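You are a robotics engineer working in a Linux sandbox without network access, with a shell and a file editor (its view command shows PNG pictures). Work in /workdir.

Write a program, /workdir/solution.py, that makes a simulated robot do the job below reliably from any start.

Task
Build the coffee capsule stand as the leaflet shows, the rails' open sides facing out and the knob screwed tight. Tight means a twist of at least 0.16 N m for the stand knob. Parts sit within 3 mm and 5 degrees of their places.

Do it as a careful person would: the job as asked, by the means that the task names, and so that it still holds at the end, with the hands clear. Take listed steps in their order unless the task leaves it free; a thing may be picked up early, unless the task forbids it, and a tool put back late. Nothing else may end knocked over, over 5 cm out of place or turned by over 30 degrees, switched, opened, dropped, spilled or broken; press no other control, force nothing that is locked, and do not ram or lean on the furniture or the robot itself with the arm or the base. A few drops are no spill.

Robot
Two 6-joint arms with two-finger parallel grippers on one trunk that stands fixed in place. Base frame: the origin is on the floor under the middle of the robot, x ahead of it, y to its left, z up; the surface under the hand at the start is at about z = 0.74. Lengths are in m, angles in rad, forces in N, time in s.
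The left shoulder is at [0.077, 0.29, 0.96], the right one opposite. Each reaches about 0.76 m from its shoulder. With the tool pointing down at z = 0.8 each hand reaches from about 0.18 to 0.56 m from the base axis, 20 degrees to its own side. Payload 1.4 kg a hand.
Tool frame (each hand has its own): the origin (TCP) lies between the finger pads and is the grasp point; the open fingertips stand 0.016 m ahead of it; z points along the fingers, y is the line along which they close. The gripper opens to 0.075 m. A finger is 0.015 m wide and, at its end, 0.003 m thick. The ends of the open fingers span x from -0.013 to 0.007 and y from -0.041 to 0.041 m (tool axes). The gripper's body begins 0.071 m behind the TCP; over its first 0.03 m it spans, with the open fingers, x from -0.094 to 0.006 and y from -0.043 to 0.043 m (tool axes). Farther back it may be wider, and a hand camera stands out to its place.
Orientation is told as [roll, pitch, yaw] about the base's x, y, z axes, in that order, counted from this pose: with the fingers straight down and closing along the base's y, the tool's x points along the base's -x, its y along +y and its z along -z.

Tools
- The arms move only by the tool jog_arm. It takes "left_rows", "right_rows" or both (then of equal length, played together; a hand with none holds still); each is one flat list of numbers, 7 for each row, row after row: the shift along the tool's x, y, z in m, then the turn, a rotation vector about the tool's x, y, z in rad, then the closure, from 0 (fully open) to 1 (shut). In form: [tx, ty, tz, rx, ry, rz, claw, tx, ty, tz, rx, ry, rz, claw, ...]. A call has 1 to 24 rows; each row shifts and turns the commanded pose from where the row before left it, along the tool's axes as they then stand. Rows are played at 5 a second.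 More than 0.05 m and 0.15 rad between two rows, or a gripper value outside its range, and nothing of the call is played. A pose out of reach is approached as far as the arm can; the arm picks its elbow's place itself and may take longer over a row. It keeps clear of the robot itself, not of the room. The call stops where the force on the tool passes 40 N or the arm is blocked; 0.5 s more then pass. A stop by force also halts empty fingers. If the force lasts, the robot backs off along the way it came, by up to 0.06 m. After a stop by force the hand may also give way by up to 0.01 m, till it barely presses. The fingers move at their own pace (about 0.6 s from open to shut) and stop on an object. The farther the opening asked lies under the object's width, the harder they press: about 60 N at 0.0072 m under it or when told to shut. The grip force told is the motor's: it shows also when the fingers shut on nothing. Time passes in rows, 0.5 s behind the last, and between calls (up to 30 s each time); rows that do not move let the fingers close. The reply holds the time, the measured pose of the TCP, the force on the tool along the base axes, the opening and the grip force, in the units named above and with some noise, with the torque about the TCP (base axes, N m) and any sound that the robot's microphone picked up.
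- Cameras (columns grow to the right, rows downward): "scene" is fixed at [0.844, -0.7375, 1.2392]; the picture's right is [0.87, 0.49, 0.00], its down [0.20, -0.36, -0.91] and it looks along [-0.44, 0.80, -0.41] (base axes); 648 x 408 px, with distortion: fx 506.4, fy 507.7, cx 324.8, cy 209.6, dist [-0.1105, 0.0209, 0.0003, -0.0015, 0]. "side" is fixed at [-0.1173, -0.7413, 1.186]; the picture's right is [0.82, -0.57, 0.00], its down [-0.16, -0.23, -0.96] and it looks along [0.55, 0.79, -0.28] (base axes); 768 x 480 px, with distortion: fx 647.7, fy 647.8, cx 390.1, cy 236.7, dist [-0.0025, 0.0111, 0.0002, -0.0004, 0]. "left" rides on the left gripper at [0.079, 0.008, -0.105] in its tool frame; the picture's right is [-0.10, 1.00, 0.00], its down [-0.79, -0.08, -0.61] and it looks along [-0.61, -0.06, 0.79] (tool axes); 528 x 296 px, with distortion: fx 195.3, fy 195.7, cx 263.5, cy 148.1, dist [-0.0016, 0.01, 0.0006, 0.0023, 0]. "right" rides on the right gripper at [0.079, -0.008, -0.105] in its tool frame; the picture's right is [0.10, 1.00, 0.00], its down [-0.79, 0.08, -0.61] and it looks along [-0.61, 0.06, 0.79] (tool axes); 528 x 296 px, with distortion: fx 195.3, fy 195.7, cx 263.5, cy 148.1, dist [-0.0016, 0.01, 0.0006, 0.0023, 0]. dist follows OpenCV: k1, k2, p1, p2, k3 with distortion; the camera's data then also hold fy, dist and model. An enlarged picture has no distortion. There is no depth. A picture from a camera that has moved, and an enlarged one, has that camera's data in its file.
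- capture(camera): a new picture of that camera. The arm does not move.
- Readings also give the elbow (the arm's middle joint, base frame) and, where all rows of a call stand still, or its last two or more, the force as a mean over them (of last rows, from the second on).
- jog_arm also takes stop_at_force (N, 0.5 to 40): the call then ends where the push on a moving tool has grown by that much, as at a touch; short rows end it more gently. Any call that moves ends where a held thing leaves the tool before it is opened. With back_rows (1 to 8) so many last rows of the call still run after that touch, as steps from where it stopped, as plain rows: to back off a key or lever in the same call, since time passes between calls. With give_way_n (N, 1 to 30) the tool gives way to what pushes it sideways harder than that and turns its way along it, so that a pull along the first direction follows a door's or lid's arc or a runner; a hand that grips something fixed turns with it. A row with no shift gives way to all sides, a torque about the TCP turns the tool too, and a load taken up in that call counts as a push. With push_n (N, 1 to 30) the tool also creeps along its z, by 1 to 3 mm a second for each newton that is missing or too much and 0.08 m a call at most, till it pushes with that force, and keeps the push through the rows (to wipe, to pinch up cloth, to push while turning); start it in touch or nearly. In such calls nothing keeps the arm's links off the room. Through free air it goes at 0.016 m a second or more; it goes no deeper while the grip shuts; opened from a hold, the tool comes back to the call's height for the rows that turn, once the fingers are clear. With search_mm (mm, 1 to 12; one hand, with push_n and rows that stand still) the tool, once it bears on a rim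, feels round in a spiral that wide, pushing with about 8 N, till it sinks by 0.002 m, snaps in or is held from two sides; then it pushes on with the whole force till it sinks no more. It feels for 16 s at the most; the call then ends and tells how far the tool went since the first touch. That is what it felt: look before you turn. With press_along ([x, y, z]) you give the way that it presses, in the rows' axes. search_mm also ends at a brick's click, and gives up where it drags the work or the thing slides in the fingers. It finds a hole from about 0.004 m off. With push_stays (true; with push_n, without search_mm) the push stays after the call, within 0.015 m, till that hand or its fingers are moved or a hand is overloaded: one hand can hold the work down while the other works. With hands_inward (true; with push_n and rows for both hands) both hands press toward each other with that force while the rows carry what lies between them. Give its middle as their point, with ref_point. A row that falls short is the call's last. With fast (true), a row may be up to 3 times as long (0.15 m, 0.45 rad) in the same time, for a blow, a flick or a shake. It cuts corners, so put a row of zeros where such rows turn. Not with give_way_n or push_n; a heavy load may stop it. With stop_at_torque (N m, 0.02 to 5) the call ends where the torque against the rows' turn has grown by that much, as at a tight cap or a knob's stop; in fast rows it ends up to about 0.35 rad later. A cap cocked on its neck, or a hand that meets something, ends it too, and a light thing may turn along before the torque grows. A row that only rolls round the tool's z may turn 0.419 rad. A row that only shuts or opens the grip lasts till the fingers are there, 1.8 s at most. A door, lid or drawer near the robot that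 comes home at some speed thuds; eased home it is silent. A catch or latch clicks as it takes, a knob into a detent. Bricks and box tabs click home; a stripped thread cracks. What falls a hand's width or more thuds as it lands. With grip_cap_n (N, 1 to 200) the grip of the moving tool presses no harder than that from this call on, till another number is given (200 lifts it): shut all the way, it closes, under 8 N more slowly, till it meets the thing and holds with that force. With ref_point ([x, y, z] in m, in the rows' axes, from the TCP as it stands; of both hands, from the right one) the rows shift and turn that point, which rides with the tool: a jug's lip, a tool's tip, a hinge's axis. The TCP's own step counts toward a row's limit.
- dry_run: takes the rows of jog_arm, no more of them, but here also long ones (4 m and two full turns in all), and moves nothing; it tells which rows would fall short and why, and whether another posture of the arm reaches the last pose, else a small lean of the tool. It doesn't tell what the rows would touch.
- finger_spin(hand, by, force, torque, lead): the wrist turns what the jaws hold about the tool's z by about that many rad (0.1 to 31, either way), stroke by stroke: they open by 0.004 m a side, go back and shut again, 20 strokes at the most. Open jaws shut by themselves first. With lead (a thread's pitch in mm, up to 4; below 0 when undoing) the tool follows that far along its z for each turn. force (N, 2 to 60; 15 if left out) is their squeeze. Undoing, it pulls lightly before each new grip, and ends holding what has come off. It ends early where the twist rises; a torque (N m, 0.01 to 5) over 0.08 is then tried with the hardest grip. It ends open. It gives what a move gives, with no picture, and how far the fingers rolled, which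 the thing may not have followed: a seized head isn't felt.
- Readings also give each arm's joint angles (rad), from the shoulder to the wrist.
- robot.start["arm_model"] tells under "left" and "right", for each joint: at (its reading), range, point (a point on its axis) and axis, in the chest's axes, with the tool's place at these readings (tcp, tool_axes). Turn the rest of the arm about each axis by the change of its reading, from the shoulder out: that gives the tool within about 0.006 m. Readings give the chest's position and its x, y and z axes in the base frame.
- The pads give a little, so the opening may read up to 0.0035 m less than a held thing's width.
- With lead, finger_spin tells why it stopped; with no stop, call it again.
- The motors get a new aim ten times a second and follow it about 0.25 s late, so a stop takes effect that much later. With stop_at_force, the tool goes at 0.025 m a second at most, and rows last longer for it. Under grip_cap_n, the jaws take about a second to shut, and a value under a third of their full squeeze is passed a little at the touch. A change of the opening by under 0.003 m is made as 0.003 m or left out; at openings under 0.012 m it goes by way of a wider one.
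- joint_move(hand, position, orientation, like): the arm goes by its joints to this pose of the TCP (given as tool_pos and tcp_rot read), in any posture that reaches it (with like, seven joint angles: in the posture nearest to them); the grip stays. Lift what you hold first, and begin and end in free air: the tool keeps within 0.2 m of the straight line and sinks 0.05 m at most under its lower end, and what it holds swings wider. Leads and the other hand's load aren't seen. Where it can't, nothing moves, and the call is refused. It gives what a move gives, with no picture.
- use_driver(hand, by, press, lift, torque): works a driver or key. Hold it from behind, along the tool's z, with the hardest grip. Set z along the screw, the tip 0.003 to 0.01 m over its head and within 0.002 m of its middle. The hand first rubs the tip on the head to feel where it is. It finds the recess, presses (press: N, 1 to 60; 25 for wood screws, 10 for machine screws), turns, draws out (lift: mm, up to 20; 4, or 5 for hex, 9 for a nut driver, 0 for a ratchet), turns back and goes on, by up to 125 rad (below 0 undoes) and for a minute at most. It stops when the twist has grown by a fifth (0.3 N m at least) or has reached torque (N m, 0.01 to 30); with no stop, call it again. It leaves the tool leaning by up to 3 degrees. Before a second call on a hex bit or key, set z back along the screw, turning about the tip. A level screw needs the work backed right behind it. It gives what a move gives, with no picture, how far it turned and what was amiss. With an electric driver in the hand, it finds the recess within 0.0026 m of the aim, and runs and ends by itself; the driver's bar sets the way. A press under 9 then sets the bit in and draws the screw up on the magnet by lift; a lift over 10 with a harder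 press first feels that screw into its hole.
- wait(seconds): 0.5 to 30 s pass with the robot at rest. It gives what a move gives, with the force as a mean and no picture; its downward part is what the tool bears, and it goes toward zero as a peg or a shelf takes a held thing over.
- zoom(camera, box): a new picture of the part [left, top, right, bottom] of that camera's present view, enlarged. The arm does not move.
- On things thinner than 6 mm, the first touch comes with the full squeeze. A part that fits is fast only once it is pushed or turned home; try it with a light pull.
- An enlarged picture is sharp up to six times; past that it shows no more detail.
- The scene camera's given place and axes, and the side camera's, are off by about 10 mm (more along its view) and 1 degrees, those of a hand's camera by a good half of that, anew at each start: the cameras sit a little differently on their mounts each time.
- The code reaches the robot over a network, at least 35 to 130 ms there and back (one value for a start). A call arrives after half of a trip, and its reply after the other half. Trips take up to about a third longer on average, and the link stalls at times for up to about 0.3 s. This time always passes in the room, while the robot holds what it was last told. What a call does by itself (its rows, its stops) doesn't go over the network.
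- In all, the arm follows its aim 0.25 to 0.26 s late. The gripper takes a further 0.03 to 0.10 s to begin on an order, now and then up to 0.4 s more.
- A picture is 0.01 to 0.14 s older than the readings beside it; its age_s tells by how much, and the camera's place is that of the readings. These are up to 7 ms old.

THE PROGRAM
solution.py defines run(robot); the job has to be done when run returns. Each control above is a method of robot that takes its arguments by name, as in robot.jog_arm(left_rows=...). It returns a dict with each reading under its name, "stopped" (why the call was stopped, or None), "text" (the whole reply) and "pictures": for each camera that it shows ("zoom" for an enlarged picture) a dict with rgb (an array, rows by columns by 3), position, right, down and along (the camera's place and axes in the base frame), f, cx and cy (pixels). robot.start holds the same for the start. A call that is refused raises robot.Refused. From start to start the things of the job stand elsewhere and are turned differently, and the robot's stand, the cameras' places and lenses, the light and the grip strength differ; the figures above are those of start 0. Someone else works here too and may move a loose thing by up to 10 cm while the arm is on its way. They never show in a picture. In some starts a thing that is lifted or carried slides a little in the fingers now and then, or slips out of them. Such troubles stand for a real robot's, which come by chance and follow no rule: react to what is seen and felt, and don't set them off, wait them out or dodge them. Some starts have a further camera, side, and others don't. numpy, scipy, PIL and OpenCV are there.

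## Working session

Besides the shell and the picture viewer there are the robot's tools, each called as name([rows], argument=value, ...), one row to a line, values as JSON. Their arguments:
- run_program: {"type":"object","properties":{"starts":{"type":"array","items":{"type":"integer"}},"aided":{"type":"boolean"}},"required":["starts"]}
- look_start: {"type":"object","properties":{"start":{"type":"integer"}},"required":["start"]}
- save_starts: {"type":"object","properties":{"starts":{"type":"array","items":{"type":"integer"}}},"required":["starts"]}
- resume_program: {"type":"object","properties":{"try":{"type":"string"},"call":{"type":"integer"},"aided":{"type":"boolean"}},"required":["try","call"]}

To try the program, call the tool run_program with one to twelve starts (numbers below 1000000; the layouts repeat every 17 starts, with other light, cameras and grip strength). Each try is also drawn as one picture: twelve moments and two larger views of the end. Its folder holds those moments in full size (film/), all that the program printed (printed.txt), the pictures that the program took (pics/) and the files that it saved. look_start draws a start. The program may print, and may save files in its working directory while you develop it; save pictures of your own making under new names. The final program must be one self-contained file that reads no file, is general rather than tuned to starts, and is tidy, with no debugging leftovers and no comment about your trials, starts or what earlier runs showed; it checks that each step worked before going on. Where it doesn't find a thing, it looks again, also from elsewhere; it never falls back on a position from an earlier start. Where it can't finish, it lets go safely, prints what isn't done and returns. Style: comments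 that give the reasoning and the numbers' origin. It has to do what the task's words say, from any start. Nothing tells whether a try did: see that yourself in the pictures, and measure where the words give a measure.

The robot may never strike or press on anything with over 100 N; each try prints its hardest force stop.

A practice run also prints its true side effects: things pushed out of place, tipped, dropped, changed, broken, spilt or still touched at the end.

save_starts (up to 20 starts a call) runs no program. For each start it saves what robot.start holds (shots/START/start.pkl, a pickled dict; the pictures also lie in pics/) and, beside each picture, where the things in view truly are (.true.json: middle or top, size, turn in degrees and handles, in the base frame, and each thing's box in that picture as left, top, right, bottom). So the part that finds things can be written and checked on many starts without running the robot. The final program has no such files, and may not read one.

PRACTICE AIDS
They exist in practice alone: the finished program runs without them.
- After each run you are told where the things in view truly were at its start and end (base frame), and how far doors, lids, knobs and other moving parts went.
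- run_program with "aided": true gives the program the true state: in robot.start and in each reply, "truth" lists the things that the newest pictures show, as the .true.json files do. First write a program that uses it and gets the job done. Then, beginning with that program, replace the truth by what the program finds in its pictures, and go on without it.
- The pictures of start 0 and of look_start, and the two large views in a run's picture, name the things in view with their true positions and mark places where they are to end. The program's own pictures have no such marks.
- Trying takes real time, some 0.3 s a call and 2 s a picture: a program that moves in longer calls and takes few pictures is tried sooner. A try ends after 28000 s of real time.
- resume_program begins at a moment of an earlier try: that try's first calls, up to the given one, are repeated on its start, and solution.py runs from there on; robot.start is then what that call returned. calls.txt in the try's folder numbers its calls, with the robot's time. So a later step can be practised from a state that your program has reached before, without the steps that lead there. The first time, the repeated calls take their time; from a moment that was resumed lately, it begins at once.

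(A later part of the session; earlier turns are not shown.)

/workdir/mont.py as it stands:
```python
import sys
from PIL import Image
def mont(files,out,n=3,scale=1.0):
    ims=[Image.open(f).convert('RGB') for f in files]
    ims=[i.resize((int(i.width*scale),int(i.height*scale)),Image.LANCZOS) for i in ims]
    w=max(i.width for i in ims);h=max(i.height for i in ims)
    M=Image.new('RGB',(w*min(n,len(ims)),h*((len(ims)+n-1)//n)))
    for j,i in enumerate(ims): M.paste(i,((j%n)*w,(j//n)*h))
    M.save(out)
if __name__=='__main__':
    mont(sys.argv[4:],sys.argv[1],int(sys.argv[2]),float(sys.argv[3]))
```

```bash
cd /workdir; for s in 5 6 11; do echo == $s; ./lg 012_start$s 200 | head -32; done
```

```text
== 5
[4] find_mount 1.0 [ 5. 2.7 0.8 -0.2 0. 0.1] 
[5] first_fix True [-5.6 -4.8 1.7 -3.7 -0.9 2.3] mat [108.5 144. 114. ] 
[11] find_mount 0.9924414763288858 [ 6.3 -2.7 -9.8 -0. 0. 0. ] 
[12] first_fix True [10.5 -7.4 0.9 -3.7 1.4 -1. ] mat [108. 134. 102.] 
[16] find_board [465.6 4.8 752. ] 
[18] search foot [465.6 5.2 752.6] tilt 0.3 yaw 5 
[20] search black disc [360.4 333. 752.6] tilt 0.3 yaw 57 
[34] search cream disc [568.4 192.6 752.6] tilt 0.0 yaw 64 (7s)
[44] search knob [356. 88.4 754. ] tilt 3.3 yaw -0 (3s)
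[72] search bearing [273.3 115.7 750.1] tilt 40.7 yaw -180 (8s)
[72] plan bearing right lean 60 from 168 to seat 50 
[84] grasp r lead [ 0.6 -0.7 -3.1 -0.1 0.1 -0.2] F [-0.5 -0.1 0.3] Mz -0.07 gap 31.2 off [ 0.8 -0.3 0.8 -0.1 -0.1 0.1] 
[101] lower 11.3 r lead [ -0.3 -0. -11.9 -1.1 1.2 -0.3] F [-2.6 -2.5 4. ] Mz 0.06 gap 31.2 
[103] lower -1.1 r lead [-0.3 0.9 0.4 0. -0. 0.2] F [ 6.2 4.4 -0.9] Mz -0.08 gap 31.2 
[105] lower -0.6 r lead [ 0.9 0.1 -3.5 -0.3 0.5 -0.1] F [-3.2 -3.4 -1.1] Mz 0.04 gap 31.2 
 [107] heard: thud
[112] inspect bearing [465.9 4.9 768.3] tilt 0.5 yaw 64 | [ 0. 0. -0.2 0. -0.4 59.8] 
[112] plan black disc left lean 35 from 12 to seat -40 
[123] grasp l lead [ 1.1 -1. 1. -0.1 -0.4 0.3] F [-1.5 -0.8 0.6] Mz -0.03 gap 28.7 off [-0.3 1. -1.5 -0. -0. -0.2] 
[144] lower 12.4 l lead [ 3.2 -1.2 -4. 0. -0.4 0.1] F [-0.1 0.1 3. ] Mz -0.06 gap 28.7 
[146] lower 12.6 l lead [ 2.3 -0. -4.3 -0.1 -0.5 0.5] F [ 2.8 -0.8 4.7] Mz -0.08 gap 28.7 
[148] lower -0.4 l lead [ 4.3 -1.1 8.3 -0.8 -1.7 0.4] F [10.2 -7.1 0.9] Mz -0.08 gap 28.7 
[156] lower -0.9 l lead [ 4.4 -1.2 2.2 -0.4 -1.1 0. ] F [-1.4 0.8 -0.5] Mz 0.04 gap 28.7 
[163] TROUBLE the black disc is not in its seat inspect<mount<advance<build
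[170] search black disc [465.2 5.3 776.4] tilt 0.3 yaw 7 
[170] plan black disc NONE 
[170] plan black disc NONE 
[170] plan black disc NONE 
[170] plan black disc NONE 
[170] plan black disc NONE 
[170] plan black disc NONE 
[170] plan black disc NONE 
== 6
[4] find_mount 1.0 [-3.2 2.5 5.5 -0.1 -0. 0.1] 
[5] first_fix True [ 0.2 110.6 -1.1 0.8 1.8 -1.4] mat [ 96. 137. 111.] 
[11] find_mount 0.9858376867229551 [-3.9 5.3 5. 0.2 -0.1 -0.2] 
[12] first_fix True [-0.7 -9.5 -0.9 -0.1 -0.4 0.3] mat [101. 131. 102.] 
[16] find_board [ 459.8 -110.6 752. ] 
[18] search foot [ 460.1 -109.8 751.2] tilt 0.2 yaw -3 
[20] search black disc [321.5 54.6 751.9] tilt 0.1 yaw 83 
[22] search cream disc [530.2 129.9 752.1] tilt 0.1 yaw 15 
[24] search knob [ 346.3 -114.5 749.5] tilt 0.2 yaw -7 
[28] search bearing [ 567.1 -190.6 753.5] tilt 0.9 yaw 45 (2s)
[28] plan bearing right lean 40 from 15 to seat 27 
[30] TROUBLE no clear way for the right arm route<travel<grasp<mount<advance<build
[38] search bearing [ 569.6 -188.6 750.6] tilt 0.3 yaw 45 
[38] plan bearing right lean 40 from 15 to seat 27 
[48] grasp r lead [-1.2 0.4 -3.1 -0.1 0.3 -0.1] F [ 0.6 -0.1 1.6] Mz 0.07 gap 31.1 off [ 0. 0.2 -0.9 0.1 -0.1 0.1] 
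[69] lower 12.7 r lead [-0.7 -0.2 -8.4 -0.4 0.8 0. ] F [0.8 0.1 5.1] Mz -0.03 gap 31.1 
[71] lower 13.1 r lead [-0.5 -0.7 -8.8 -0.5 0.5 0.1] F [-0.4 -0.6 4.1] Mz -0.04 gap 31.1 
[75] lower -1.1 r lead [ 1.3 2.2 -1. 0. -0.5 0.3] F [4.9 2.6 1.3] Mz 0.02 gap 31.1 
[82] lower -0.7 r lead [ 1.1 1. -0.3 0.1 0.1 0.2] F [0.8 0.4 1.1] Mz -0.01 gap 31.1 
[89] inspect bearing [ 460.5 -109. 766.7] tilt 0.2 yaw 56 | [ 0.3 0.1 -0.5 0.1 -0.4 59.8] 
[89] plan black disc right lean 40 from 53 to seat 27 
[103] grasp r lead [-0.7 0.1 -1.5 -0. 0.6 0. ] F [-0.9 -1.5 1.1] Mz -0.03 gap 29.4 off [ 0.3 0.9 -1.2 -0. 0. 0.3] 
[120] lower 12.8 r lead [ 2.4 0.9 -1.1 0.6 -0.7 -0. ] F [1.1 0.6 5.4] Mz 0.0 gap 29.4 
[125] lower 1.0 r lead [ 4.9 2.2 -0.8 0.7 -1. -0.2] F [-2.4 -0.1 0.7] Mz -0.02 gap 29.4 
[133] lower -0.5 r lead [ 5.3 2.5 2.5 0.7 -0.9 -0. ] F [ 0.9 2.2 -0.4] Mz -0.06 gap 29.4 
[140] TROUBLE the black disc is not in its seat inspect<mount<advance<build
[145] search black disc [ 460.6 -110.4 776.5] tilt 0.2 yaw 57 
[145] plan black disc NONE 
[145] plan black disc NONE (3s)
[145] plan black disc NONE (3s)
[145] plan black disc NONE (3s)
[145] plan black disc NONE (3s)
== 11
[4] find_mount 0.9845337189669741 [-6.4 2. 7.4 -0.1 0.1 -0. ] 
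[5] first_fix True [-48.7 -98. -0.8 2.3 -1.1 -4.8] mat [112. 144. 107.] 
[11] find_mount 0.9925295521922446 [ 3.4 -2.4 -4.8 0.1 0. 0. ] 
[12] first_fix True [ 1.7 -10.5 -0.8 -3.9 1.2 2.7] mat [ 91. 118. 90.] 
[16] find_board [508.7 98. 752. ] 
[27] search foot [512. 97.4 751. ] tilt 0.3 yaw 1 
[29] search black disc [369.6 357.5 751.7] tilt 0.1 yaw 75 
[31] search cream disc [585.6 286.4 752. ] tilt 0.1 yaw 27 (3s)
[33] search knob [368.4 113.7 750.3] tilt 0.1 yaw -0 
[58] search bearing [334.8 20.4 750.9] tilt 0.4 yaw 0 (8s)
[58] plan bearing left lean 40 from -45 to seat -14 
[70] grasp l lead [ 0.3 0.5 -0.5 0.2 0.1 0.1] F [-0.3 0.7 1.2] Mz -0.03 gap 30.8 off [ 1.1 -0.5 0.2 -0. -0.4 0.1] 
[91] lower 18.8 l lead [-1.9 1.7 -9.6 0.8 0.9 0.1] F [ 3.8 -2.4 5.1] Mz 0.01 gap 30.5 
[95] lower 6.3 l lead [ 1.6 1.3 -7. -0. -0.3 0.5] F [-0.7 -1. 5.2] Mz -0.02 gap 30.2 
[98] lower -1.2 l lead [ 4.6 2.4 -2.5 0.6 -0.7 0.6] F [ 3.7 -0.6 2.5] Mz -0.03 gap 30.2 
[105] lower 0.3 l lead [ 7.9 0.5 -2.2 -0.4 -1.7 0.3] F [-2.9 1.2 2.2] Mz 0.0 gap 30.2 
[112] inspect bearing [509.3 97.7 766.9] tilt 0.1 yaw 30 | [-0.2 0. -0.2 -0.2 -0.2 29.9] 
[112] plan black disc left lean 35 from 15 to seat -29 
[124] grasp l lead [-0.6 1.4 -0.3 0.1 0.1 0.1] F [ 0.8 -0.4 0.3] Mz 0.02 gap 29.4 off [ 0.6 -0. -0.4 0.1 -0.1 0.1] 
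[140] lower 11.9 l lead [ 1.3 -2.3 -2.5 -0.5 -0.2 -0.3] F [-8.1 3.2 -1.1] Mz 0.0 gap 29.4 
[143] lower -2.1 l lead [ 1.8 -3.3 8.4 -0.5 -1.5 -0.1] F [-6.3 1.5 -2.7] Mz 0.12 gap 29.4 
[151] lower -0.6 l lead [ 0.9 -1.1 1.8 0.2 -0.6 -0.2] F [-8.1 3.9 -0.5] Mz 0.0 gap 29.4 
[158] TROUBLE the black disc is not in its seat inspect<mount<advance<build
[162] search black disc [509.2 98.2 776.3] tilt 0.1 yaw 31 
[162] plan black disc NONE 
[162] plan black disc NONE 
[162] plan black disc NONE 
[162] plan black disc NONE 
[162] plan black disc NONE 
[162] plan black disc NONE 
[162] plan black disc NONE 
[162] plan black disc NONE 
```

```bash
cd /workdir; python3 mont.py v/a.png 1 1.5 runs/012_start0/d/0142.png runs/012_start4/d/0021*.png runs/012_start4/d/0034.png; grep -h -B1 "black disc is not in its seat insp" runs/012_start*/log.txt | cut -c1-200; sed -n 1,30p runs/012_start4/log.txt | cut -c1-200
```

```text
  [142] look l 2.3/0.4 board:100 foot:93(5.2/0.0) black:95(1.2/0.2)
[142] TROUBLE the black disc is not in its seat inspect<mount<advance<build
--
  [158] look l 1.4/0.4 board:100 foot:94(5.0/0.0) black:98(1.1/0.3)
[158] TROUBLE the black disc is not in its seat inspect<mount<advance<build
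--
  [163] look l 1.2/0.2 board:100 foot:95(5.2/0.0) black:98(0.8/0.6)
[163] TROUBLE the black disc is not in its seat inspect<mount<advance<build
--
  [163] look l 1.1/0.3 board:100 foot:83(4.4/0.0) black:98(1.0/3.2)
[163] TROUBLE the black disc is not in its seat inspect<mount<advance<build
--
  [140] look r 1.8/0.2 board:100 foot:97(4.6/0.0) black:95(1.4/0.5)
[140] TROUBLE the black disc is not in its seat inspect<mount<advance<build
--
  [132] look l 3.4/0.4 board:100 foot:86(4.5/0.0) black:96(2.6/0.4)
[132] TROUBLE the black disc is not in its seat inspect<mount<advance<build
[4] find_mount 0.977711343997902 [ 6.4 -2.7 -9.6 -0. 0.1 0. ] 
[5] first_fix False [-0.6 10.7 1.1 1.2 4.4 6.6] mat [65. 88. 70.] 
[7] find_mount 0.9925694066482621 [ 6.4 -2.7 -9.6 -0.1 0.1 0. ] 
[8] first_fix True [ 0. 113.3 0.3 2.1 4.1 6.7] mat [66. 90. 71.] 
  [10] look l 1.7/0.7 board:90
  [12] look l 1.3/0.4 board:90
[14] find_mount 0.9838284779722816 [-4.1 -3.5 -1.1 -0.2 -0.1 0.2] 
[15] first_fix True [-1. -5.8 -0.6 0.1 -3.6 -2.1] mat [ 79. 105. 83.] 
  [17] look r 0.8/0.2 board:91
  [19] look r 1.2/0.2 board:91
[19] find_board [ 460. -113.3 752. ] 
  [21] try foot [ 463.9 -107.4  748.5] tilt 3.5 yaw -1 0.81 268
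[21] search foot [ 463.9 -107.4 748.5] tilt 3.5 yaw -1 
  [23] try black disc [334.5 187.8 750.4] tilt 0.3 yaw 48 1.01 610
  [23] try black disc [334.5 187.9 750.4] tilt 0.3 yaw 48 1.01 610
  [23] try black disc [333.2 178.9 755.2] tilt 0.7 yaw 59 0.48 604
  [23] try black disc [334.5 187.8 750.5] tilt 0.3 yaw 48 1.01 608
  [23] try black disc [334.5 187.7 750.6] tilt 0.3 yaw 3 0.69 591
  [23] try black disc [334.5 187.7 750.5] tilt 0.3 yaw 3 0.69 593
[23] search black disc [334.5 187.8 750.5] tilt 0.3 yaw 48 
  [25] try cream disc [510.  106.5 752.4] tilt 0.2 yaw 81 1.02 413
  [25] try cream disc [510.  106.7 752.3] tilt 0.2 yaw -9 1.02 409
  [25] try cream disc [510.1 106.7 752.3] tilt 0.2 yaw 81 1.01 410
  [25] try cream disc [509.9 106.4 752.5] tilt 0.2 yaw -9 1.02 410
  [25] try cream disc [509.9 106.4 752.5] tilt 0.2 yaw -9 1.02 412
  [25] try cream disc [509.9 106.5 752.5] tilt 0.2 yaw 36 0.69 415
[25] search cream disc [510. 106.7 752.3] tilt 0.2 yaw -9 
  [27] try knob [345.3 -55.  748.5] tilt 0.3 yaw -6 0.95 124
  [27] try knob [345.6 -51.9 763.1] tilt 85.6 yaw -110 0.65 137
  [27] try knob [342.4 -68.6 763.7] tilt 95.6 yaw -102 0.73 133
```

View /workdir/v/a.png

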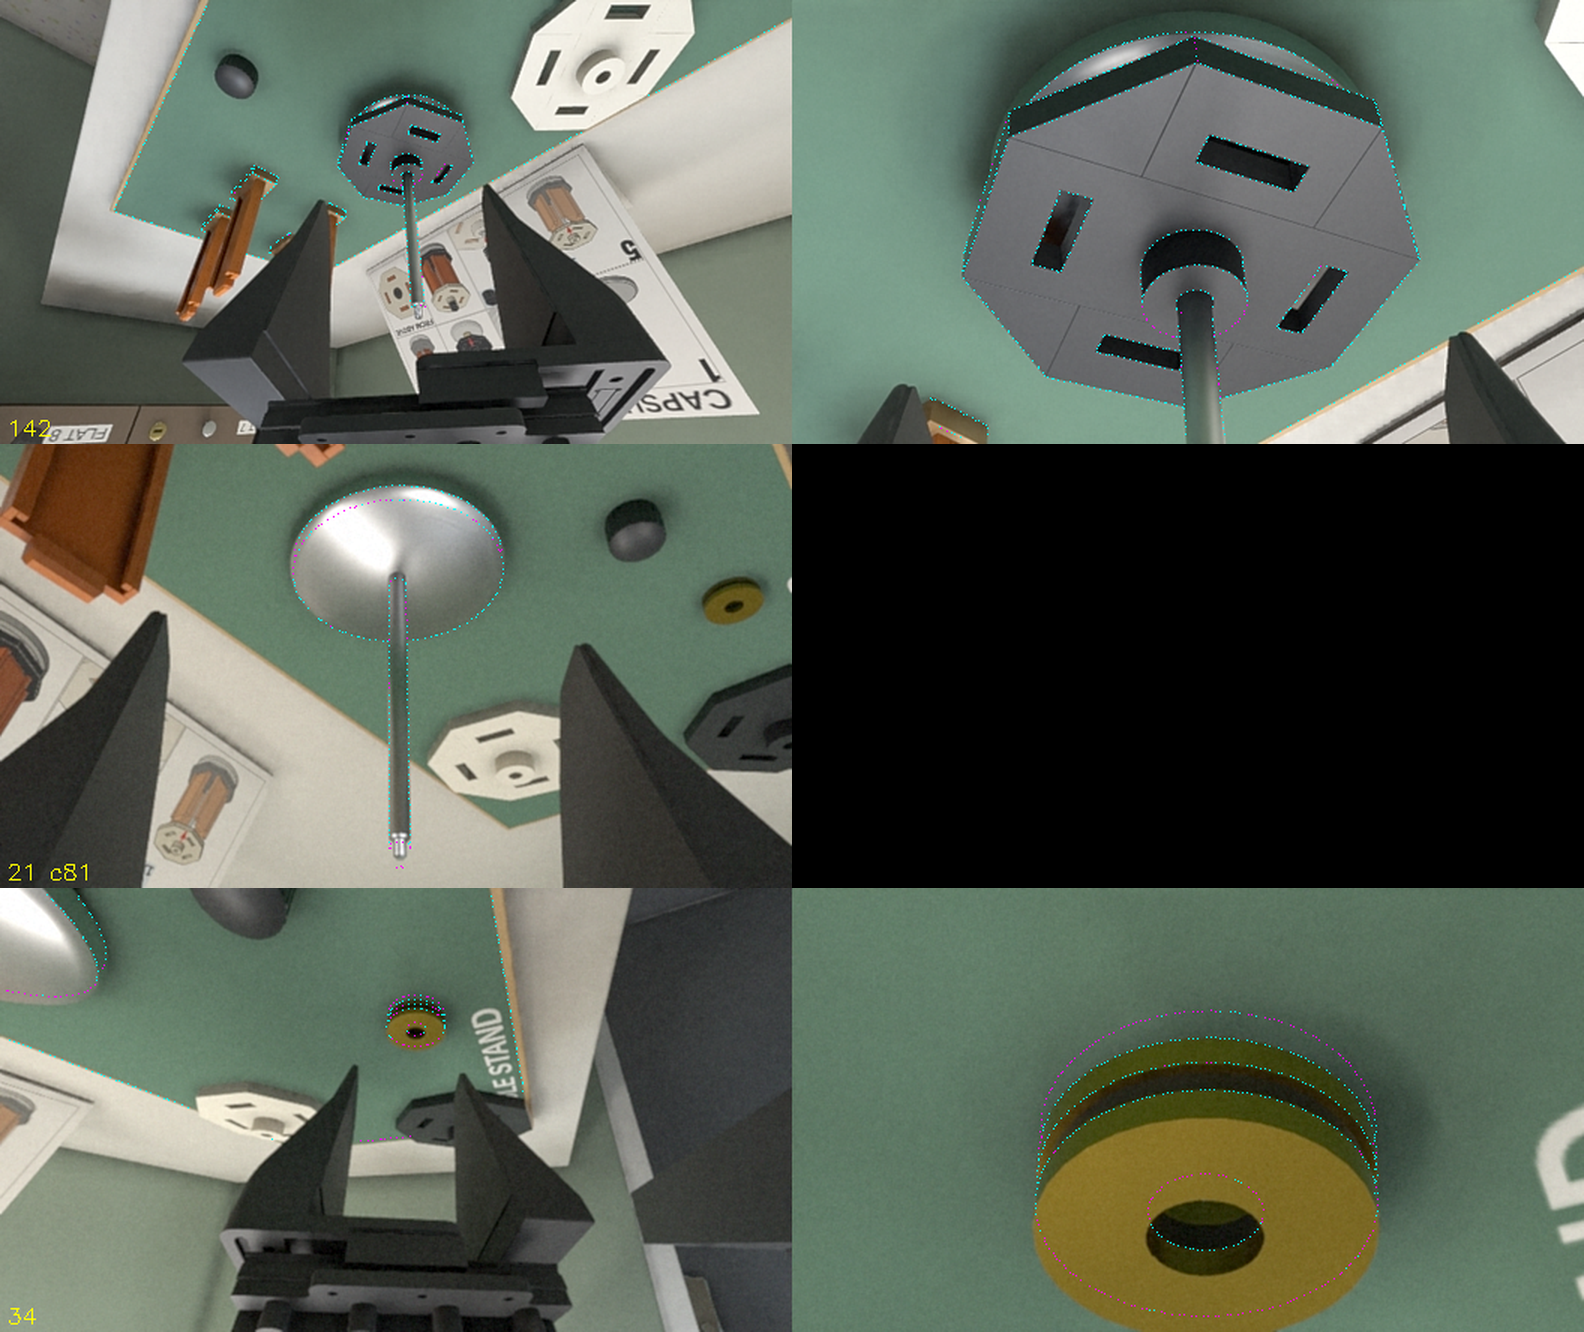

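```bash
cd /workdir; df -h . | tail -1; du -sh runs; ls runs/012_start1; ls runs/012_start1/pics | head -8; ls runs/012_start1/pics | wc -l; head -c 900 runs/012_start1/calls.txt; echo; cat runs/012_start1/pics/$(ls runs/012_start1/pics | grep json | sed -n 6p) | head -c 900; echo; ./lg 012_start1 150 | sed -n 5,200p
```

```text
/dev/vda        252G  2.4G   79G   3% /
902M	runs
calls.txt
d
film
film.png
log.txt
pics
printed.txt
solution.py
000_left.json
000_left.png
000_right.json
000_right.png
000_scene.json
000_scene.png
000_side.json
000_side.png
496
1 1.7 s jog_arm
2 3.2 s jog_arm
3 5.0 s jog_arm
4 5.1 s zoom
5 5.2 s zoom
6 7.0 s jog_arm
7 7.1 s zoom
8 8.8 s jog_arm
9 8.9 s zoom
10 10.7 s jog_arm
11 10.8 s zoom
12 10.9 s zoom
13 12.7 s jog_arm
14 12.8 s zoom
15 14.4 s jog_arm
16 14.5 s zoom
17 14.7 s zoom
18 14.9 s zoom
19 15.0 s zoom
20 16.3 s zoom
21 16.7 s zoom
22 18.2 s zoom
23 18.4 s zoom
24 18.5 s zoom
25 21.0 s jog_arm
26 23.5 s jog_arm
27 23.6 s zoom
28 23.8 s zoom
29 25.3 s zoom
30 25.8 s zoom
31 27.6 s zoom
32 27.8 s zoom
33 28.0 s zoom
34 28.2 s zoom
35 29.6 s jog_arm
36 29.7 s zoom
37 29.9 s zoom
38 31.2 s zoom
39 31.4 s zoom
40 31.6 s zoom
41 31.8 s zoom
42 34.9 s jog_arm
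43 37.5 s jog_arm
44 37.6 s zoom
45 37.8 s zoom
46 39.2 s zoom
47 39.4 s zoom
48 41.2 s zoom
49 43.0 s jog_arm
50 45.6 s jog_arm
51 50.1 s jog_arm
52 50.2 s zoom
53 50.3 s zoom
54 52.0 s jog_arm
55 52.1 s zoom
56 52.2 s zoom
57 53.1 s jog_arm
58 53.9 s
{"position": [0.1817, 0.1088, 1.1071], "right": [0.1012, 0.9949, -0.003], "down": [0.7812, -0.0776, 0.6194], "along": [0.616, -0.065, -0.7851], "f": 196.3, "cx": 265.5, "cy": 148.3, "age_s": 0.029}
[16] find_board [408.7 -56.9 752. ] 
[18] search foot [408.7 -56.7 751.5] tilt 0.2 yaw 0 
[20] search black disc [239.6 -0.3 751.7] tilt 0.0 yaw 93 
[29] search cream disc [517.1 193.3 751.6] tilt 0.1 yaw 68 (4s)
[46] search knob [ 275.9 -130.3 750.2] tilt 0.2 yaw 2 (6s)
[48] search bearing [353.7 78.8 751.4] tilt 1.4 yaw -0 
[48] plan bearing right lean 40 from 60 to seat 30 
[59] grasp r lead [-0.6 -0.9 -4. -0.2 0.3 -0.1] F [-1.7 -1.3 -0.1] Mz -0.02 gap 30.8 off [-0.8 0.6 0.8 0.4 0.1 0.3] 
[79] lower 11.3 r lead [ -0.6 0.7 -14.1 -0.6 0.9 -0.2] F [0.5 0.9 7.9] Mz -0.05 gap 30.8 
[81] lower 10.9 r lead [ -0.6 0.8 -13.7 -0.5 0.9 -0. ] F [-2.1 0.4 5.7] Mz -0.02 gap 30.6 
[83] lower 10.2 r lead [ -0.2 -0.6 -13. -0.8 0.8 -0.1] F [0.6 1.3 7.7] Mz -0.06 gap 30.6 
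[86] find_in_hand bearing [13.2 7.8 -4. -7.6 12.9 0.2]
[91] find_in_hand bearing [-1.9 -0.9 -3. -1. 1.7 0.1]
[98] lower 17.6 r lead [-1.9 -2.1 -9.4 -0.9 1.1 -0.1] F [-2.2 -0.6 -0.3] Mz -0.01 gap 30.4 
[102] lower 11.1 r lead [ -9.4 -1.7 -12.9 -1.2 2.6 1. ] F [2. 0.1 1.7] Mz 0.05 gap 30.4 
[104] lower 8.1 r lead [ -9.9 -1.5 -10. -1.3 2.1 1.1] F [4.5 0.8 0.7] Mz 0.06 gap 30.4 
[123] lower 8.2 r lead [ -3. -0.7 -11.9 -0.9 1.7 0.1] F [-1. -2. 5.4] Mz 0.07 gap 30.4 
[125] lower 1.0 r lead [-4.2 -0.3 -4.9 -0.7 1. 0.3] F [ 5.7 4. -0.7] Mz -0.03 gap 30.4 
[130] lower 38.3 r lead [-10.9 -4.6 -16.7 -1.9 3. 0.4] F [ 1.3 -0.5 2. ] Mz -0.06 gap 30.2 
 [132] heard: thud
[137] inspect bearing [408.8 -56. 767.4] tilt 0.2 yaw -30 | [ 0.4 0.5 -0.1 0.3 -0.1 -30.3] 
[137] plan black disc right lean 35 from 93 to seat 30 
[149] grasp r lead [ 0.4 0.4 -1.1 -0.1 0.2 -0. ] F [-0.7 -1.1 -0.4] Mz 0.03 gap 29.5 off [-0.7 0.2 -1.1 -0. 0.2 -0. ] 
[165] lower 11.8 r lead [ 2.7 2.4 -10.3 -0.2 -0.1 0.1] F [3.9 2.1 6.6] Mz -0.01 gap 29.5 
[167] lower 11.4 r lead [ 1.8 0.6 -9.9 -0.5 0.1 0. ] F [-0.6 0.5 5.7] Mz -0.03 gap 29.5 
[169] lower 11.6 r lead [ 2.5 0. -10.1 -0.9 0.1 0.1] F [-0.6 -0.7 5.5] Mz 0.08 gap 29.5 
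[182] lower 11.8 r lead [ 3.3 1.2 -4.1 0.3 -0.2 0.1] F [-5.1 -6.1 -1.7] Mz 0.09 gap 29.5 
[186] lower -1.7 r lead [ 4.4 3.3 3.4 0.9 -1. 0.3] F [-0.2 -0.6 0. ] Mz -0.01 gap 29.5 
[193] lower 0.6 r lead [ 8.9 4. 4.5 1.3 -1.7 0.3] F [-0.7 -0.7 0.4] Mz -0.03 gap 29.5 
[200] inspect black disc [408.1 -56.5 777.4] tilt 0.1 yaw 29 | [-0.5 -0.3 0.9 0.1 -0. 28.9] 
[200] plan rail right lean 30 from 0 to slot 29 
[211] grasp r lead [ 2.2 -0.8 -1.4 0.2 -0. 0. ] F [4.4 0.6 0.4] Mz 0.08 gap 51.9 off [-0.4 0.8 -0.8 -0.1 -0. 0.3] 
[228] lower 1.0 r lead [ 1.1 0.8 -7.5 0.2 0. 0.3] F [-4.8 -3. 3.6] Mz 0.1 gap 51.9 
[230] turn_carousel -39 r lead [ 1.3 0.6 -2.4 -0.3 0.1 -0.2] F [-1.6 -2.4 0. ] Mz 0.02 gap 51.9 
[239] inspect rail [366.9 -49.8 843.3] tilt 3.0 yaw -9 | [ 0.3 1. -0.7 0. -0.3 -1. ] 
[239] plan rail right lean 35 from 0 to slot 82 
[250] grasp r lead [ 1.9 -0.7 -1.3 0.1 -0.2 -0. ] F [-0.5 0.2 -0.1] Mz -0.01 gap 51.7 off [ 0.4 -1.1 -0.4 -0.2 0. -0.2] 
[276] lower 1.5 r lead [ 1.2 -1.3 -10.1 -0.8 -0.4 0.1] F [ 3. -0.2 5.6] Mz 0.07 gap 51.9 
[278] turn_carousel -92 r lead [ 1.6 -1.2 -2.8 -0.7 -0.3 -0.3] F [-1.8 -0.6 0. ] Mz 0.1 gap 51.9 
[287] inspect rail [367.3 -48.6 844.3] tilt 3.0 yaw -10 | [ 0.2 -0. -0.3 0.2 0. -1.3] 
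[287] plan rail right lean 30 from 0 to slot 82 
[297] grasp r lead [ 0.5 -0.4 -2.5 0.2 0.1 0.1] F [0.2 0.9 2.5] Mz 0.04 gap 51.9 off [ 0.1 -0. -0.5 -0.3 -0.2 -0. ] 
[320] lower 1.0 r lead [ 3.5 0.4 -4.3 0.3 -0.5 0.4] F [1.5 0.2 3.2] Mz 0.04 gap 51.9 
[322] turn_carousel -92 r lead [ 1.8 -0.3 -2.4 -0.4 -0.5 -0.4] F [-0.7 -1.5 0. ] Mz 0.1 gap 51.9 
[331] inspect rail [368.7 -50.7 845.2] tilt 0.1 yaw -9 | [-0.1 -0.2 -0.3 -0.1 0.2 -1.4] 
[331] plan rail right lean 35 from 0 to slot 82 
[342] grasp r lead [ 1.4 -0.7 -2.1 0.1 -0.2 -0. ] F [0.1 0.1 0.1] Mz 0.03 gap 51.9 off [ 0.3 -0.6 -0.2 0.2 -0.1 -0.1] 
[365] lower 1.8 r lead [ 2.8 -0.4 -11.9 -0.4 -0.2 0.2] F [ 0.5 -0.4 5.8] Mz 0.01 gap 51.9 
[374] inspect rail [403.3 -95.4 845.1] tilt 0.2 yaw 83 | [-0.4 -0.3 -0.1 -0.1 0.1 0.7] 
[374] plan cream disc left lean 40 from 8 to seat -68 
[386] grasp l lead [-0.3 1.1 -1.1 0. 0.2 0. ] F [-0.2 -0.7 1.2] Mz 0.04 gap 29.3 off [ 0.8 -1.4 0.1 -0.1 -0.2 0.2] 
[409] lower 4.6 l lead [ 2. -2.8 -4.4 -0.6 -0.5 -0. ] F [ 1.5 -0.4 5.9] Mz -0.07 gap 29.3 
[416] inspect cream disc [408. -55.4 903.5] tilt 0.2 yaw -8 | [-0.9 0.3 1.1 -0.1 -0.1 0.4] 
[416] plan knob left lean 40 from -73 to seat -45 
[426] grasp l lead [ 0.3 -0.1 -1. 0.2 0.1 -0. ] F [ 0.5 -1. 0.2] Mz 0.03 gap 27.0 off [ 0.5 0.6 -0.8 -0. -0.1 -0. ] 
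[442] lower 3.3 l lead [ 0.4 -0.1 -16.5 0.7 0.5 0.1] F [-0.1 -0.3 9.4] Mz 0.01 gap 27.0 
[604] TROUBLE the knob is not where it should be sight<take_knob<screw<mount<advance<build
[651] search knob [408.6 -56.8 930.4] tilt 0.5 yaw 1 (6s)
[725] tighten True 0.22 friction 0.04 
[732] inspect knob [408.6 -56.5 929.4] tilt 0.4 yaw -2 | [-0.3 -0.1 -5.5 -0.2 0.3 -1.8] 
The stand is built; the knob took 0.22 N m.
cpu 57 wall 2219
```

```bash
cd /workdir; sed -n '/^\[59\]/,/^\[137\] insp/p;/^\[442\]/,$p' runs/012_start1/log.txt | grep -v "try knob" | cut -c1-150; python3 mont.py v/a.png 1 1.3 runs/012_start1/d/{0065,0086,0091,0604}.png; ls runs/012_start1/d | tr '\n' ' '
```

```text
[59] grasp r lead [-0.6 -0.9 -4. -0.2 0.3 -0.1] F [-1.7 -1.3 -0.1] Mz -0.02 gap 30.8 off [-0.8 0.6 0.8 0.4 0.1 0.3] 
  [62] look r 0.8/0.1 board:94 foot:46 *beari:100(1.6/0.1)
  [65] look r 0.9/0.3 board:100 foot:82(0.2/0.0) *beari:100(0.3/0.1)
  [71] look r 0.5/0.1 board:100 foot:89(0.7/0.0) *beari:99(0.0/0.0)
[79] lower 11.3 r lead [ -0.6 0.7 -14.1 -0.6 0.9 -0.2] F [0.5 0.9 7.9] Mz -0.05 gap 30.8 
[81] lower 10.9 r lead [ -0.6 0.8 -13.7 -0.5 0.9 -0. ] F [-2.1 0.4 5.7] Mz -0.02 gap 30.6 
[83] lower 10.2 r lead [ -0.2 -0.6 -13. -0.8 0.8 -0.1] F [0.6 1.3 7.7] Mz -0.06 gap 30.6 
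  [86] look r 1.0/0.1 board:100 foot:93(0.5/0.0) *beari:68(6.4/3.4)
[86] find_in_hand bearing [13.2  7.8 -4.  -7.6 12.9  0.2]
  [86] look r 0.9/0.2 board:100 foot:84(0.5/0.0) *beari:67(1.7/2.5)
  [91] look r 1.1/0.1 board:97 foot:92(0.4/0.0) *beari:62(5.5/2.5)
[91] find_in_hand bearing [-1.9 -0.9 -3.  -1.   1.7  0.1]
  [91] look r 0.0/0.0 board:97 foot:92(0.4/0.0) *beari:78(5.4/0.3)
[98] lower 17.6 r lead [-1.9 -2.1 -9.4 -0.9 1.1 -0.1] F [-2.2 -0.6 -0.3] Mz -0.01 gap 30.4 
[102] lower 11.1 r lead [ -9.4 -1.7 -12.9 -1.2 2.6 1. ] F [2. 0.1 1.7] Mz 0.05 gap 30.4 
[104] lower 8.1 r lead [ -9.9 -1.5 -10. -1.3 2.1 1.1] F [4.5 0.8 0.7] Mz 0.06 gap 30.4 
  [107] look r 0.3/0.1 board:96 foot:82(0.5/0.0) *beari:80(3.6/0.3)
  [113] look r 0.4/0.0 board:100 foot:82(0.6/0.0) *beari:83(1.5/0.4)
[123] lower 8.2 r lead [ -3. -0.7 -11.9 -0.9 1.7 0.1] F [-1. -2. 5.4] Mz 0.07 gap 30.4 
[125] lower 1.0 r lead [-4.2 -0.3 -4.9 -0.7 1. 0.3] F [ 5.7 4. -0.7] Mz -0.03 gap 30.4 
[130] lower 38.3 r lead [-10.9 -4.6 -16.7 -1.9 3. 0.4] F [ 1.3 -0.5 2. ] Mz -0.06 gap 30.2 
   [132]  heard: thud
  [137] look r 1.6/0.1 board:100 foot:95(0.5/0.0) beari:96(1.1/0.2)
[137] inspect bearing [408.8 -56. 767.4] tilt 0.2 yaw -30 | [ 0.4 0.5 -0.1 0.3 -0.1 -30.3] 
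[442] lower 3.3 l lead [ 0.4 -0.1 -16.5 0.7 0.5 0.1] F [-0.1 -0.3 9.4] Mz 0.01 gap 27.0 
  [451] look l 0.8/0.2 board:100 cream:98(0.1/0.1) knob:90(0.8/0.3)
  [454] look l 0.4/0.1 board:99 cream:98(0.0/0.0) knob:85(0.1/0.3)
  [457] look l 2.2/0.1 board:100 cream:98(0.0/0.3) knob:87(0.9/0.5)
  [460] look l 0.4/0.4 board:100 cream:98(0.0/0.3) knob:85(1.0/0.3)
[463] twist_read 0.0 lead 0.1 h -100.6 at [ -0.3 0. 183.7] F [ 5.4 -3.2 0.8] 
  [468] look l 0.3/0.1 board:100 cream:99(0.1/0.1) knob:92(0.8/0.4)
[471] twist_read 0.02 lead 0.0 h -100.5 at [ -0.3 1.2 182.9] F [-3.5 1.8 0.4] 
  [476] look l 0.6/0.0 board:100 cream:98(0.1/0.1) knob:81(1.3/0.2)
[480] twist_read 0.05 lead -0.2 h -100.4 at [ -0. 0.5 183.1] F [-4. 1.8 0.1] 
  [485] look l 0.5/0.2 board:100 cream:98(0.1/0.1) knob:78(0.9/0.4)
[489] twist_read -0.02 lead 0.1 h -100.7 at [ -0.1 0.3 182.7] F [-2.7 1.6 0. ] 
  [494] look l 0.5/0.1 board:100 cream:98(0.1/0.1) knob:87(0.9/0.4)
[497] twist_read 0.06 lead -0.2 h -100.3 at [ 0.5 1.1 182.3] F [-2.5 2.4 -1.3] 
  [502] look l 0.1/0.1 board:100 cream:98(0.1/0.1) knob:83(1.2/0.3)
[505] twist_read 0.06 lead 0.0 h -100.5 at [ 0.2 1.2 182.6] F [-2.5 1.2 0.1] 
  [510] look l 0.1/0.0 board:100 cream:97(0.0/0.1) knob:76(1.1/0.4)
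[513] twist_read 0.04 lead -0.1 h -100.4 at [ 0.6 0.9 181.6] F [-1.2 1.3 -0.2] 
  [518] look l 0.2/0.1 board:100 cream:97(0.0/0.0) knob:85(0.6/0.4)
[521] twist_read 0.03 lead 0.1 h -100.6 at [ 0.2 1. 181.4] F [-2.5 2. -0.5] 
  [526] look l 0.1/0.0 board:100 cream:97(0.0/0.0) knob:74(1.0/0.3)
  [526] look l 0.0/0.0 board:100 cream:97(0.0/0.0) knob:74(1.0/0.3)
[530] twist_read 0.1 lead 0.3 h -100.8 at [ 0.9 1. 180.9] F [-3.3 1.8 -0.2] 
  [535] look l 0.4/0.1 board:100 cream:98(0.0/0.1) knob:76(0.9/0.4)
[539] twist_read -0.02 lead -0.4 h -100.1 at [ -0. 1.8 181.1] F [-2.6 1.2 -0.3] 
  [544] look l 0.5/0.0 board:100 cream:98(0.0/0.0) knob:84(1.1/0.4)
[549] twist_read 0.06 lead -0.4 h -100.1 at [ -0. 0.6 179.8] F [-2.7 0.8 -2. ] 
  [554] look l 0.2/0.1 board:100 cream:99(0.0/0.1) knob:84(1.4/0.3)
[557] twist_read 0.08 lead -0.4 h -100.1 at [ 0.2 1.6 180.7] F [-1.3 0.3 0.4] 
  [562] look l 1.1/0.1 board:100 cream:98(0.0/0.1) knob:79(1.2/0.6)
[565] twist_read 0.07 lead 0.1 h -100.6 at [ 0.5 0.8 179.4] F [-2.7 0.8 -1. ] 
  [570] look l 0.8/0.1 board:100 cream:98(0.0/0.1) knob:89(0.5/0.6)
[574] twist_read 0.03 lead -0.2 h -100.4 at [ -0.2 0.3 179. ] F [-2.9 1.5 -0.7] 
  [579] look l 0.3/0.0 board:100 cream:99(0.1/0.1) knob:69(3.5/3.2)
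  [579] look l 0.0/0.0 board:100 cream:99(0.1/0.1) knob:69(3.5/3.2)
[583] twist_read 0.02 lead -0.3 h -4.0 at [ -0.4 1.9 176.1] F [ 1.9 -3.3 0.8] 
[584] twist_read 0.03 lead -0.4 h -17.7 at [ -0.8 1.7 176.3] F [ 1.1 -1.8 -0.2] 
[585] twist_read 0.08 lead -0.3 h -31.5 at [ -0.6 2.5 176.3] F [ 1.5 -3. -0.4] 
[586] twist_read 0.08 lead -0.2 h -45.3 at [ -0.4 2.4 176.3] F [ 1.2 -1.2 0.1] 
[587] twist_read 0.07 lead -0.4 h -58.9 at [ 0.4 2.9 175.9] F [-1. -0.3 -3. ] 
[588] twist_read 0.06 lead -0.5 h -72.5 at [ 0.4 2.2 176.1] F [-1.9 1.5 -1.9] 
[589] twist_read 0.02 lead -0.5 h -86.3 at [ 0.8 2.6 176. ] F [-1.3 0.1 -2. ] 
[590] twist_read 0.11 lead -0.5 h -100.1 at [ 1. 2.1 175.8] F [-2.2 1. -2.1] 
  [595] look l 0.6/0.1 board:100 rail:100 cream:97(0.0/0.1) knob:83(3.2/0.6)
[599] twist_read 0.04 lead -0.3 h -100.2 at [ 0.4 0.9 179. ] F [-2.5 1.4 -2.1] 
  [604] look l 0.9/0.1 board:100 cream:99(0.1/0.2) knob:60(3.1/0.3)
  [604] look l 0.0/0.0 board:100 cream:99(0.1/0.2) knob:60(3.1/0.3)
[604] TROUBLE the knob is not where it should be sight<take_knob<screw<mount<advance<build
Trying again: the knob is not where it should be.
  [619] look r 1.1/0.2 board:100 foot:98
  [632] look l 0.7/0.2 board:100 foot:74
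  [645] look r 2.5/0.4 board:99 foot:96
[651] search knob [408.6 -56.8 930.4] tilt 0.5 yaw 1 (6s)
  [656] look r 1.4/0.2 board:100 cream:99(0.1/0.1) knob:91(1.1/0.2)
  [659] look r 0.5/0.1 board:100 foot:100(0.7/0.0) black:40(0.1/1.6) rail:80 rail:100 cream:99(0.1/0.2) knob:71(2.8/0.8)
  [659] look r 0.0/0.0 board:100 foot:100(0.7/0.0) black:40(0.1/1.6) rail:80 rail:100 cream:99(0.1/0.2) knob:71(2.8/0.8)
  [662] look r 2.3/0.2 board:100 rail:100 rail:88 rail:100 cream:97(0.0/0.4) knob:77(1.9/3.5)
  [665] look r 1.7/0.1 board:100 rail:100 rail:100 rail:100 cream:98(0.1/0.2) knob:91(4.0/3.3)
[668] twist_read -0.03 lead -0.4 h -19.7 at [ -1.2 1.3 179. ] F [-0.8 -1.1 0.5] 
  [673] look r 0.3/0.0 board:100 rail:90 rail:100 rail:100 cream:96(0.0/0.0) knob:75(3.0/1.4)
  [673] look r 0.0/0.0 board:100 rail:90 rail:100 rail:100 cream:96(0.0/0.0) knob:75(3.0/1.4)
[677] twist_read 0.02 lead -0.4 h 76.6 at [ -0.7 -0.2 177. ] F [1.3 0.2 1.8] 
[678] twist_read 0.04 lead -0.3 h 62.8 at [ -1.4 -0.2 176.6] F [0.8 0. 2. ] 
[679] twist_read 0.04 lead -0.7 h 49.4 at [ -1.6 -0.1 176.3] F [1.3 1.6 2.4] 
[680] twist_read 0.07 lead -1.0 h 36.0 at [ -1.7 -0.1 176.3] F [0.1 0. 1.2] 
[681] twist_read 0.03 lead -0.5 h 21.8 at [ -1.9 0.3 176.1] F [-1.7 -1.6 0.2] 
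[682] twist_read 0.05 lead -0.8 h 8.3 at [ -2.5 1.2 176. ] F [-1.6 -1.3 -0.7] 
[683] twist_read 0.06 lead -0.7 h -5.6 at [ -2.3 1.1 176.4] F [-1.3 -1.6 -0.6] 
[684] twist_read 0.04 lead -0.1 h -19.9 at [ -2.2 1.7 176.9] F [ 0. -0.6 -0.3] 
  [689] look r 0.1/0.1 board:100 rail:100 rail:100 rail:86 cream:97(0.1/0.0) knob:76(2.4/4.0)
[692] twist_read 0.05 lead -0.6 h 76.8 at [ -0.9 -1.2 176.4] F [ 0.5 -0.5 0.4] 
[693] twist_read 0.05 lead -0.8 h 63.3 at [ -1.6 -0.8 175.7] F [0.2 0.1 2.5] 
[694] twist_read 0.04 lead -0.6 h 49.3 at [ -2.6 -0.4 175.6] F [1.4 0.5 3.1] 
[695] twist_read 0.03 lead -0.7 h 35.7 at [ -2.5 -0.1 175.8] F [3.2 2.6 1.9] 
[696] twist_read 0.04 lead -0.7 h 21.9 at [ -3.2 0.8 175.3] F [-0.7 -1.5 -0.6] 
[697] twist_read 0.05 lead -0.8 h 8.2 at [ -3.2 1.4 175.6] F [1. 0.3 1. ] 
[698] twist_read 0.04 lead -0.5 h -5.7 at [ -2.8 1.2 175.7] F [-2.2 -2.3 0.2] 
[699] twist_read 0.08 lead -0.9 h -19.1 at [ -2.7 1.9 176.3] F [ 0.1 -1.1 -0.8] 
  [704] look r 0.2/0.0 board:100 rail:100 rail:100 rail:82 cream:98(0.0/0.0) knob:75(1.8/2.3)
  [704] look r 0.0/0.0 board:100 rail:100 rail:100 rail:82 cream:98(0.0/0.0) knob:75(1.8/2.3)
[709] twist_read 0.19 lead -1.1 h 77.3 at [ -0.8 0.8 177.9] F [ 2.1 -0.8 2.6] 
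[713] twist_read 0.13 lead -0.2 h 76.9 at [ -0.8 1.3 177.4] F [ 0.9 -2.2 4.4] 
[714] twist_read 0.14 lead -0.4 h 76.5 at [ -0.7 1.4 177.4] F [ 1. -0.7 4.5] 
[715] twist_read 0.13 lead -0.6 h 76.1 at [ -0.9 1.4 177.4] F [ 1.7 -1.5 4.6] 
[716] twist_read 0.18 lead -0.9 h 75.8 at [ -0.8 1.5 177.3] F [ 1.1 -1.8 3.6] 
[717] twist_read 0.24 lead -0.9 h 75.2 at [ -0.7 1.5 177.2] F [ 0.2 -2.1 5.1] 
[718] twist_read 0.27 lead -0.6 h 74.3 at [ -0.9 1.3 177.4] F [ 1.5 -1.8 5.4] 
[719] twist_read 0.2 lead -0.6 h 73.7 at [ -0.9 1.3 177.2] F [ 1.3 -2.2 5. ] 
[720] twist_read 0.23 lead -0.8 h 73.3 at [ -0.9 1.3 177.2] F [ 1.3 -1.1 6.3] 
[721] twist_read 0.26 lead -0.6 h 72.5 at [ -1. 1.4 177.3] F [ 0.9 -3.1 4.3] 
[722] twist_read 0.26 lead -1.0 h 72.3 at [ -1. 1.4 177.2] F [ 1. -1.7 4.4] 
[723] twist_read 0.22 lead -1.1 h 71.8 at [ -0.9 1.3 177.2] F [ 0.8 -1.6 4.5] 
[724] twist_read 0.25 lead -0.8 h 70.9 at [ -1. 1.3 177.1] F [-0.8 -2.7 3.4] 
[725] twist_read 0.27 lead -0.9 h 70.4 at [ -0.9 1.4 177.2] F [ 1. -2.4 4.8] 
[725] tighten True 0.22 friction 0.04 
  [732] look r 0.6/0.1 board:100 foot:86(1.3/0.0) black:96(0.0/0.2) rail:74 rail:89 cream:97(0.1/0.4) knob:96(0.3/1.9)
[732] inspect knob [408.6 -56.5 929.4] tilt 0.4 yaw -2 | [-0.3 -0.1 -5.5 -0.2 0.3 -1.8] 
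The stand is built; the knob took 0.22 N m.
cpu 57 wall 2219
0007.png 0009.png 0014.png 0016.png 0018c97.png 0020c102.png 0027.png 0029c102.png 0032c74.png 0036.png 0039c72.png 0044.png 0046c100.png 0046c91.png 0048c73.png 0048c97.png 0053.png 0056.png 0062.png 0065.png 0071.png 0086.png 0091.png 0107.png 0113.png 0137.png 0141.png 0144.png 0152.png 0155.png 0159.png 0172.png 0176.png 0200.png 0204.png 0207.png 0214.png 0217.png 0221.png 0237.png 0239.png 0243.png 0246.png 0253.png 0256.png 0267.png 0285.png 0287.png 0291.png 0294.png 0300.png 0303.png 0310.png 0329.png 0331.png 0335.png 0338.png 0345.png 0348.png 0354.png 0372.png 0374.png 0379.png 0382.png 0389.png 0392.png 0396.png 0416.png 0420.png 0423.png 0429.png 0432.png 0436.png 0451.png 0454.png 0457.png 0460.png 0468.png 0476.png 0485.png 0494.png 0502.png 0510.png 0518.png 0526.png 0535.png 0544.png 0554.png 0562.png 0570.png 0579.png 0595.png 0604.png 0612c77.png 0619.png 0632.png 0645.png 0651c96.png 0656.png 0659.png 0662.png 0665.png 0673.png 0689.png 0704.png 0732.png 
```

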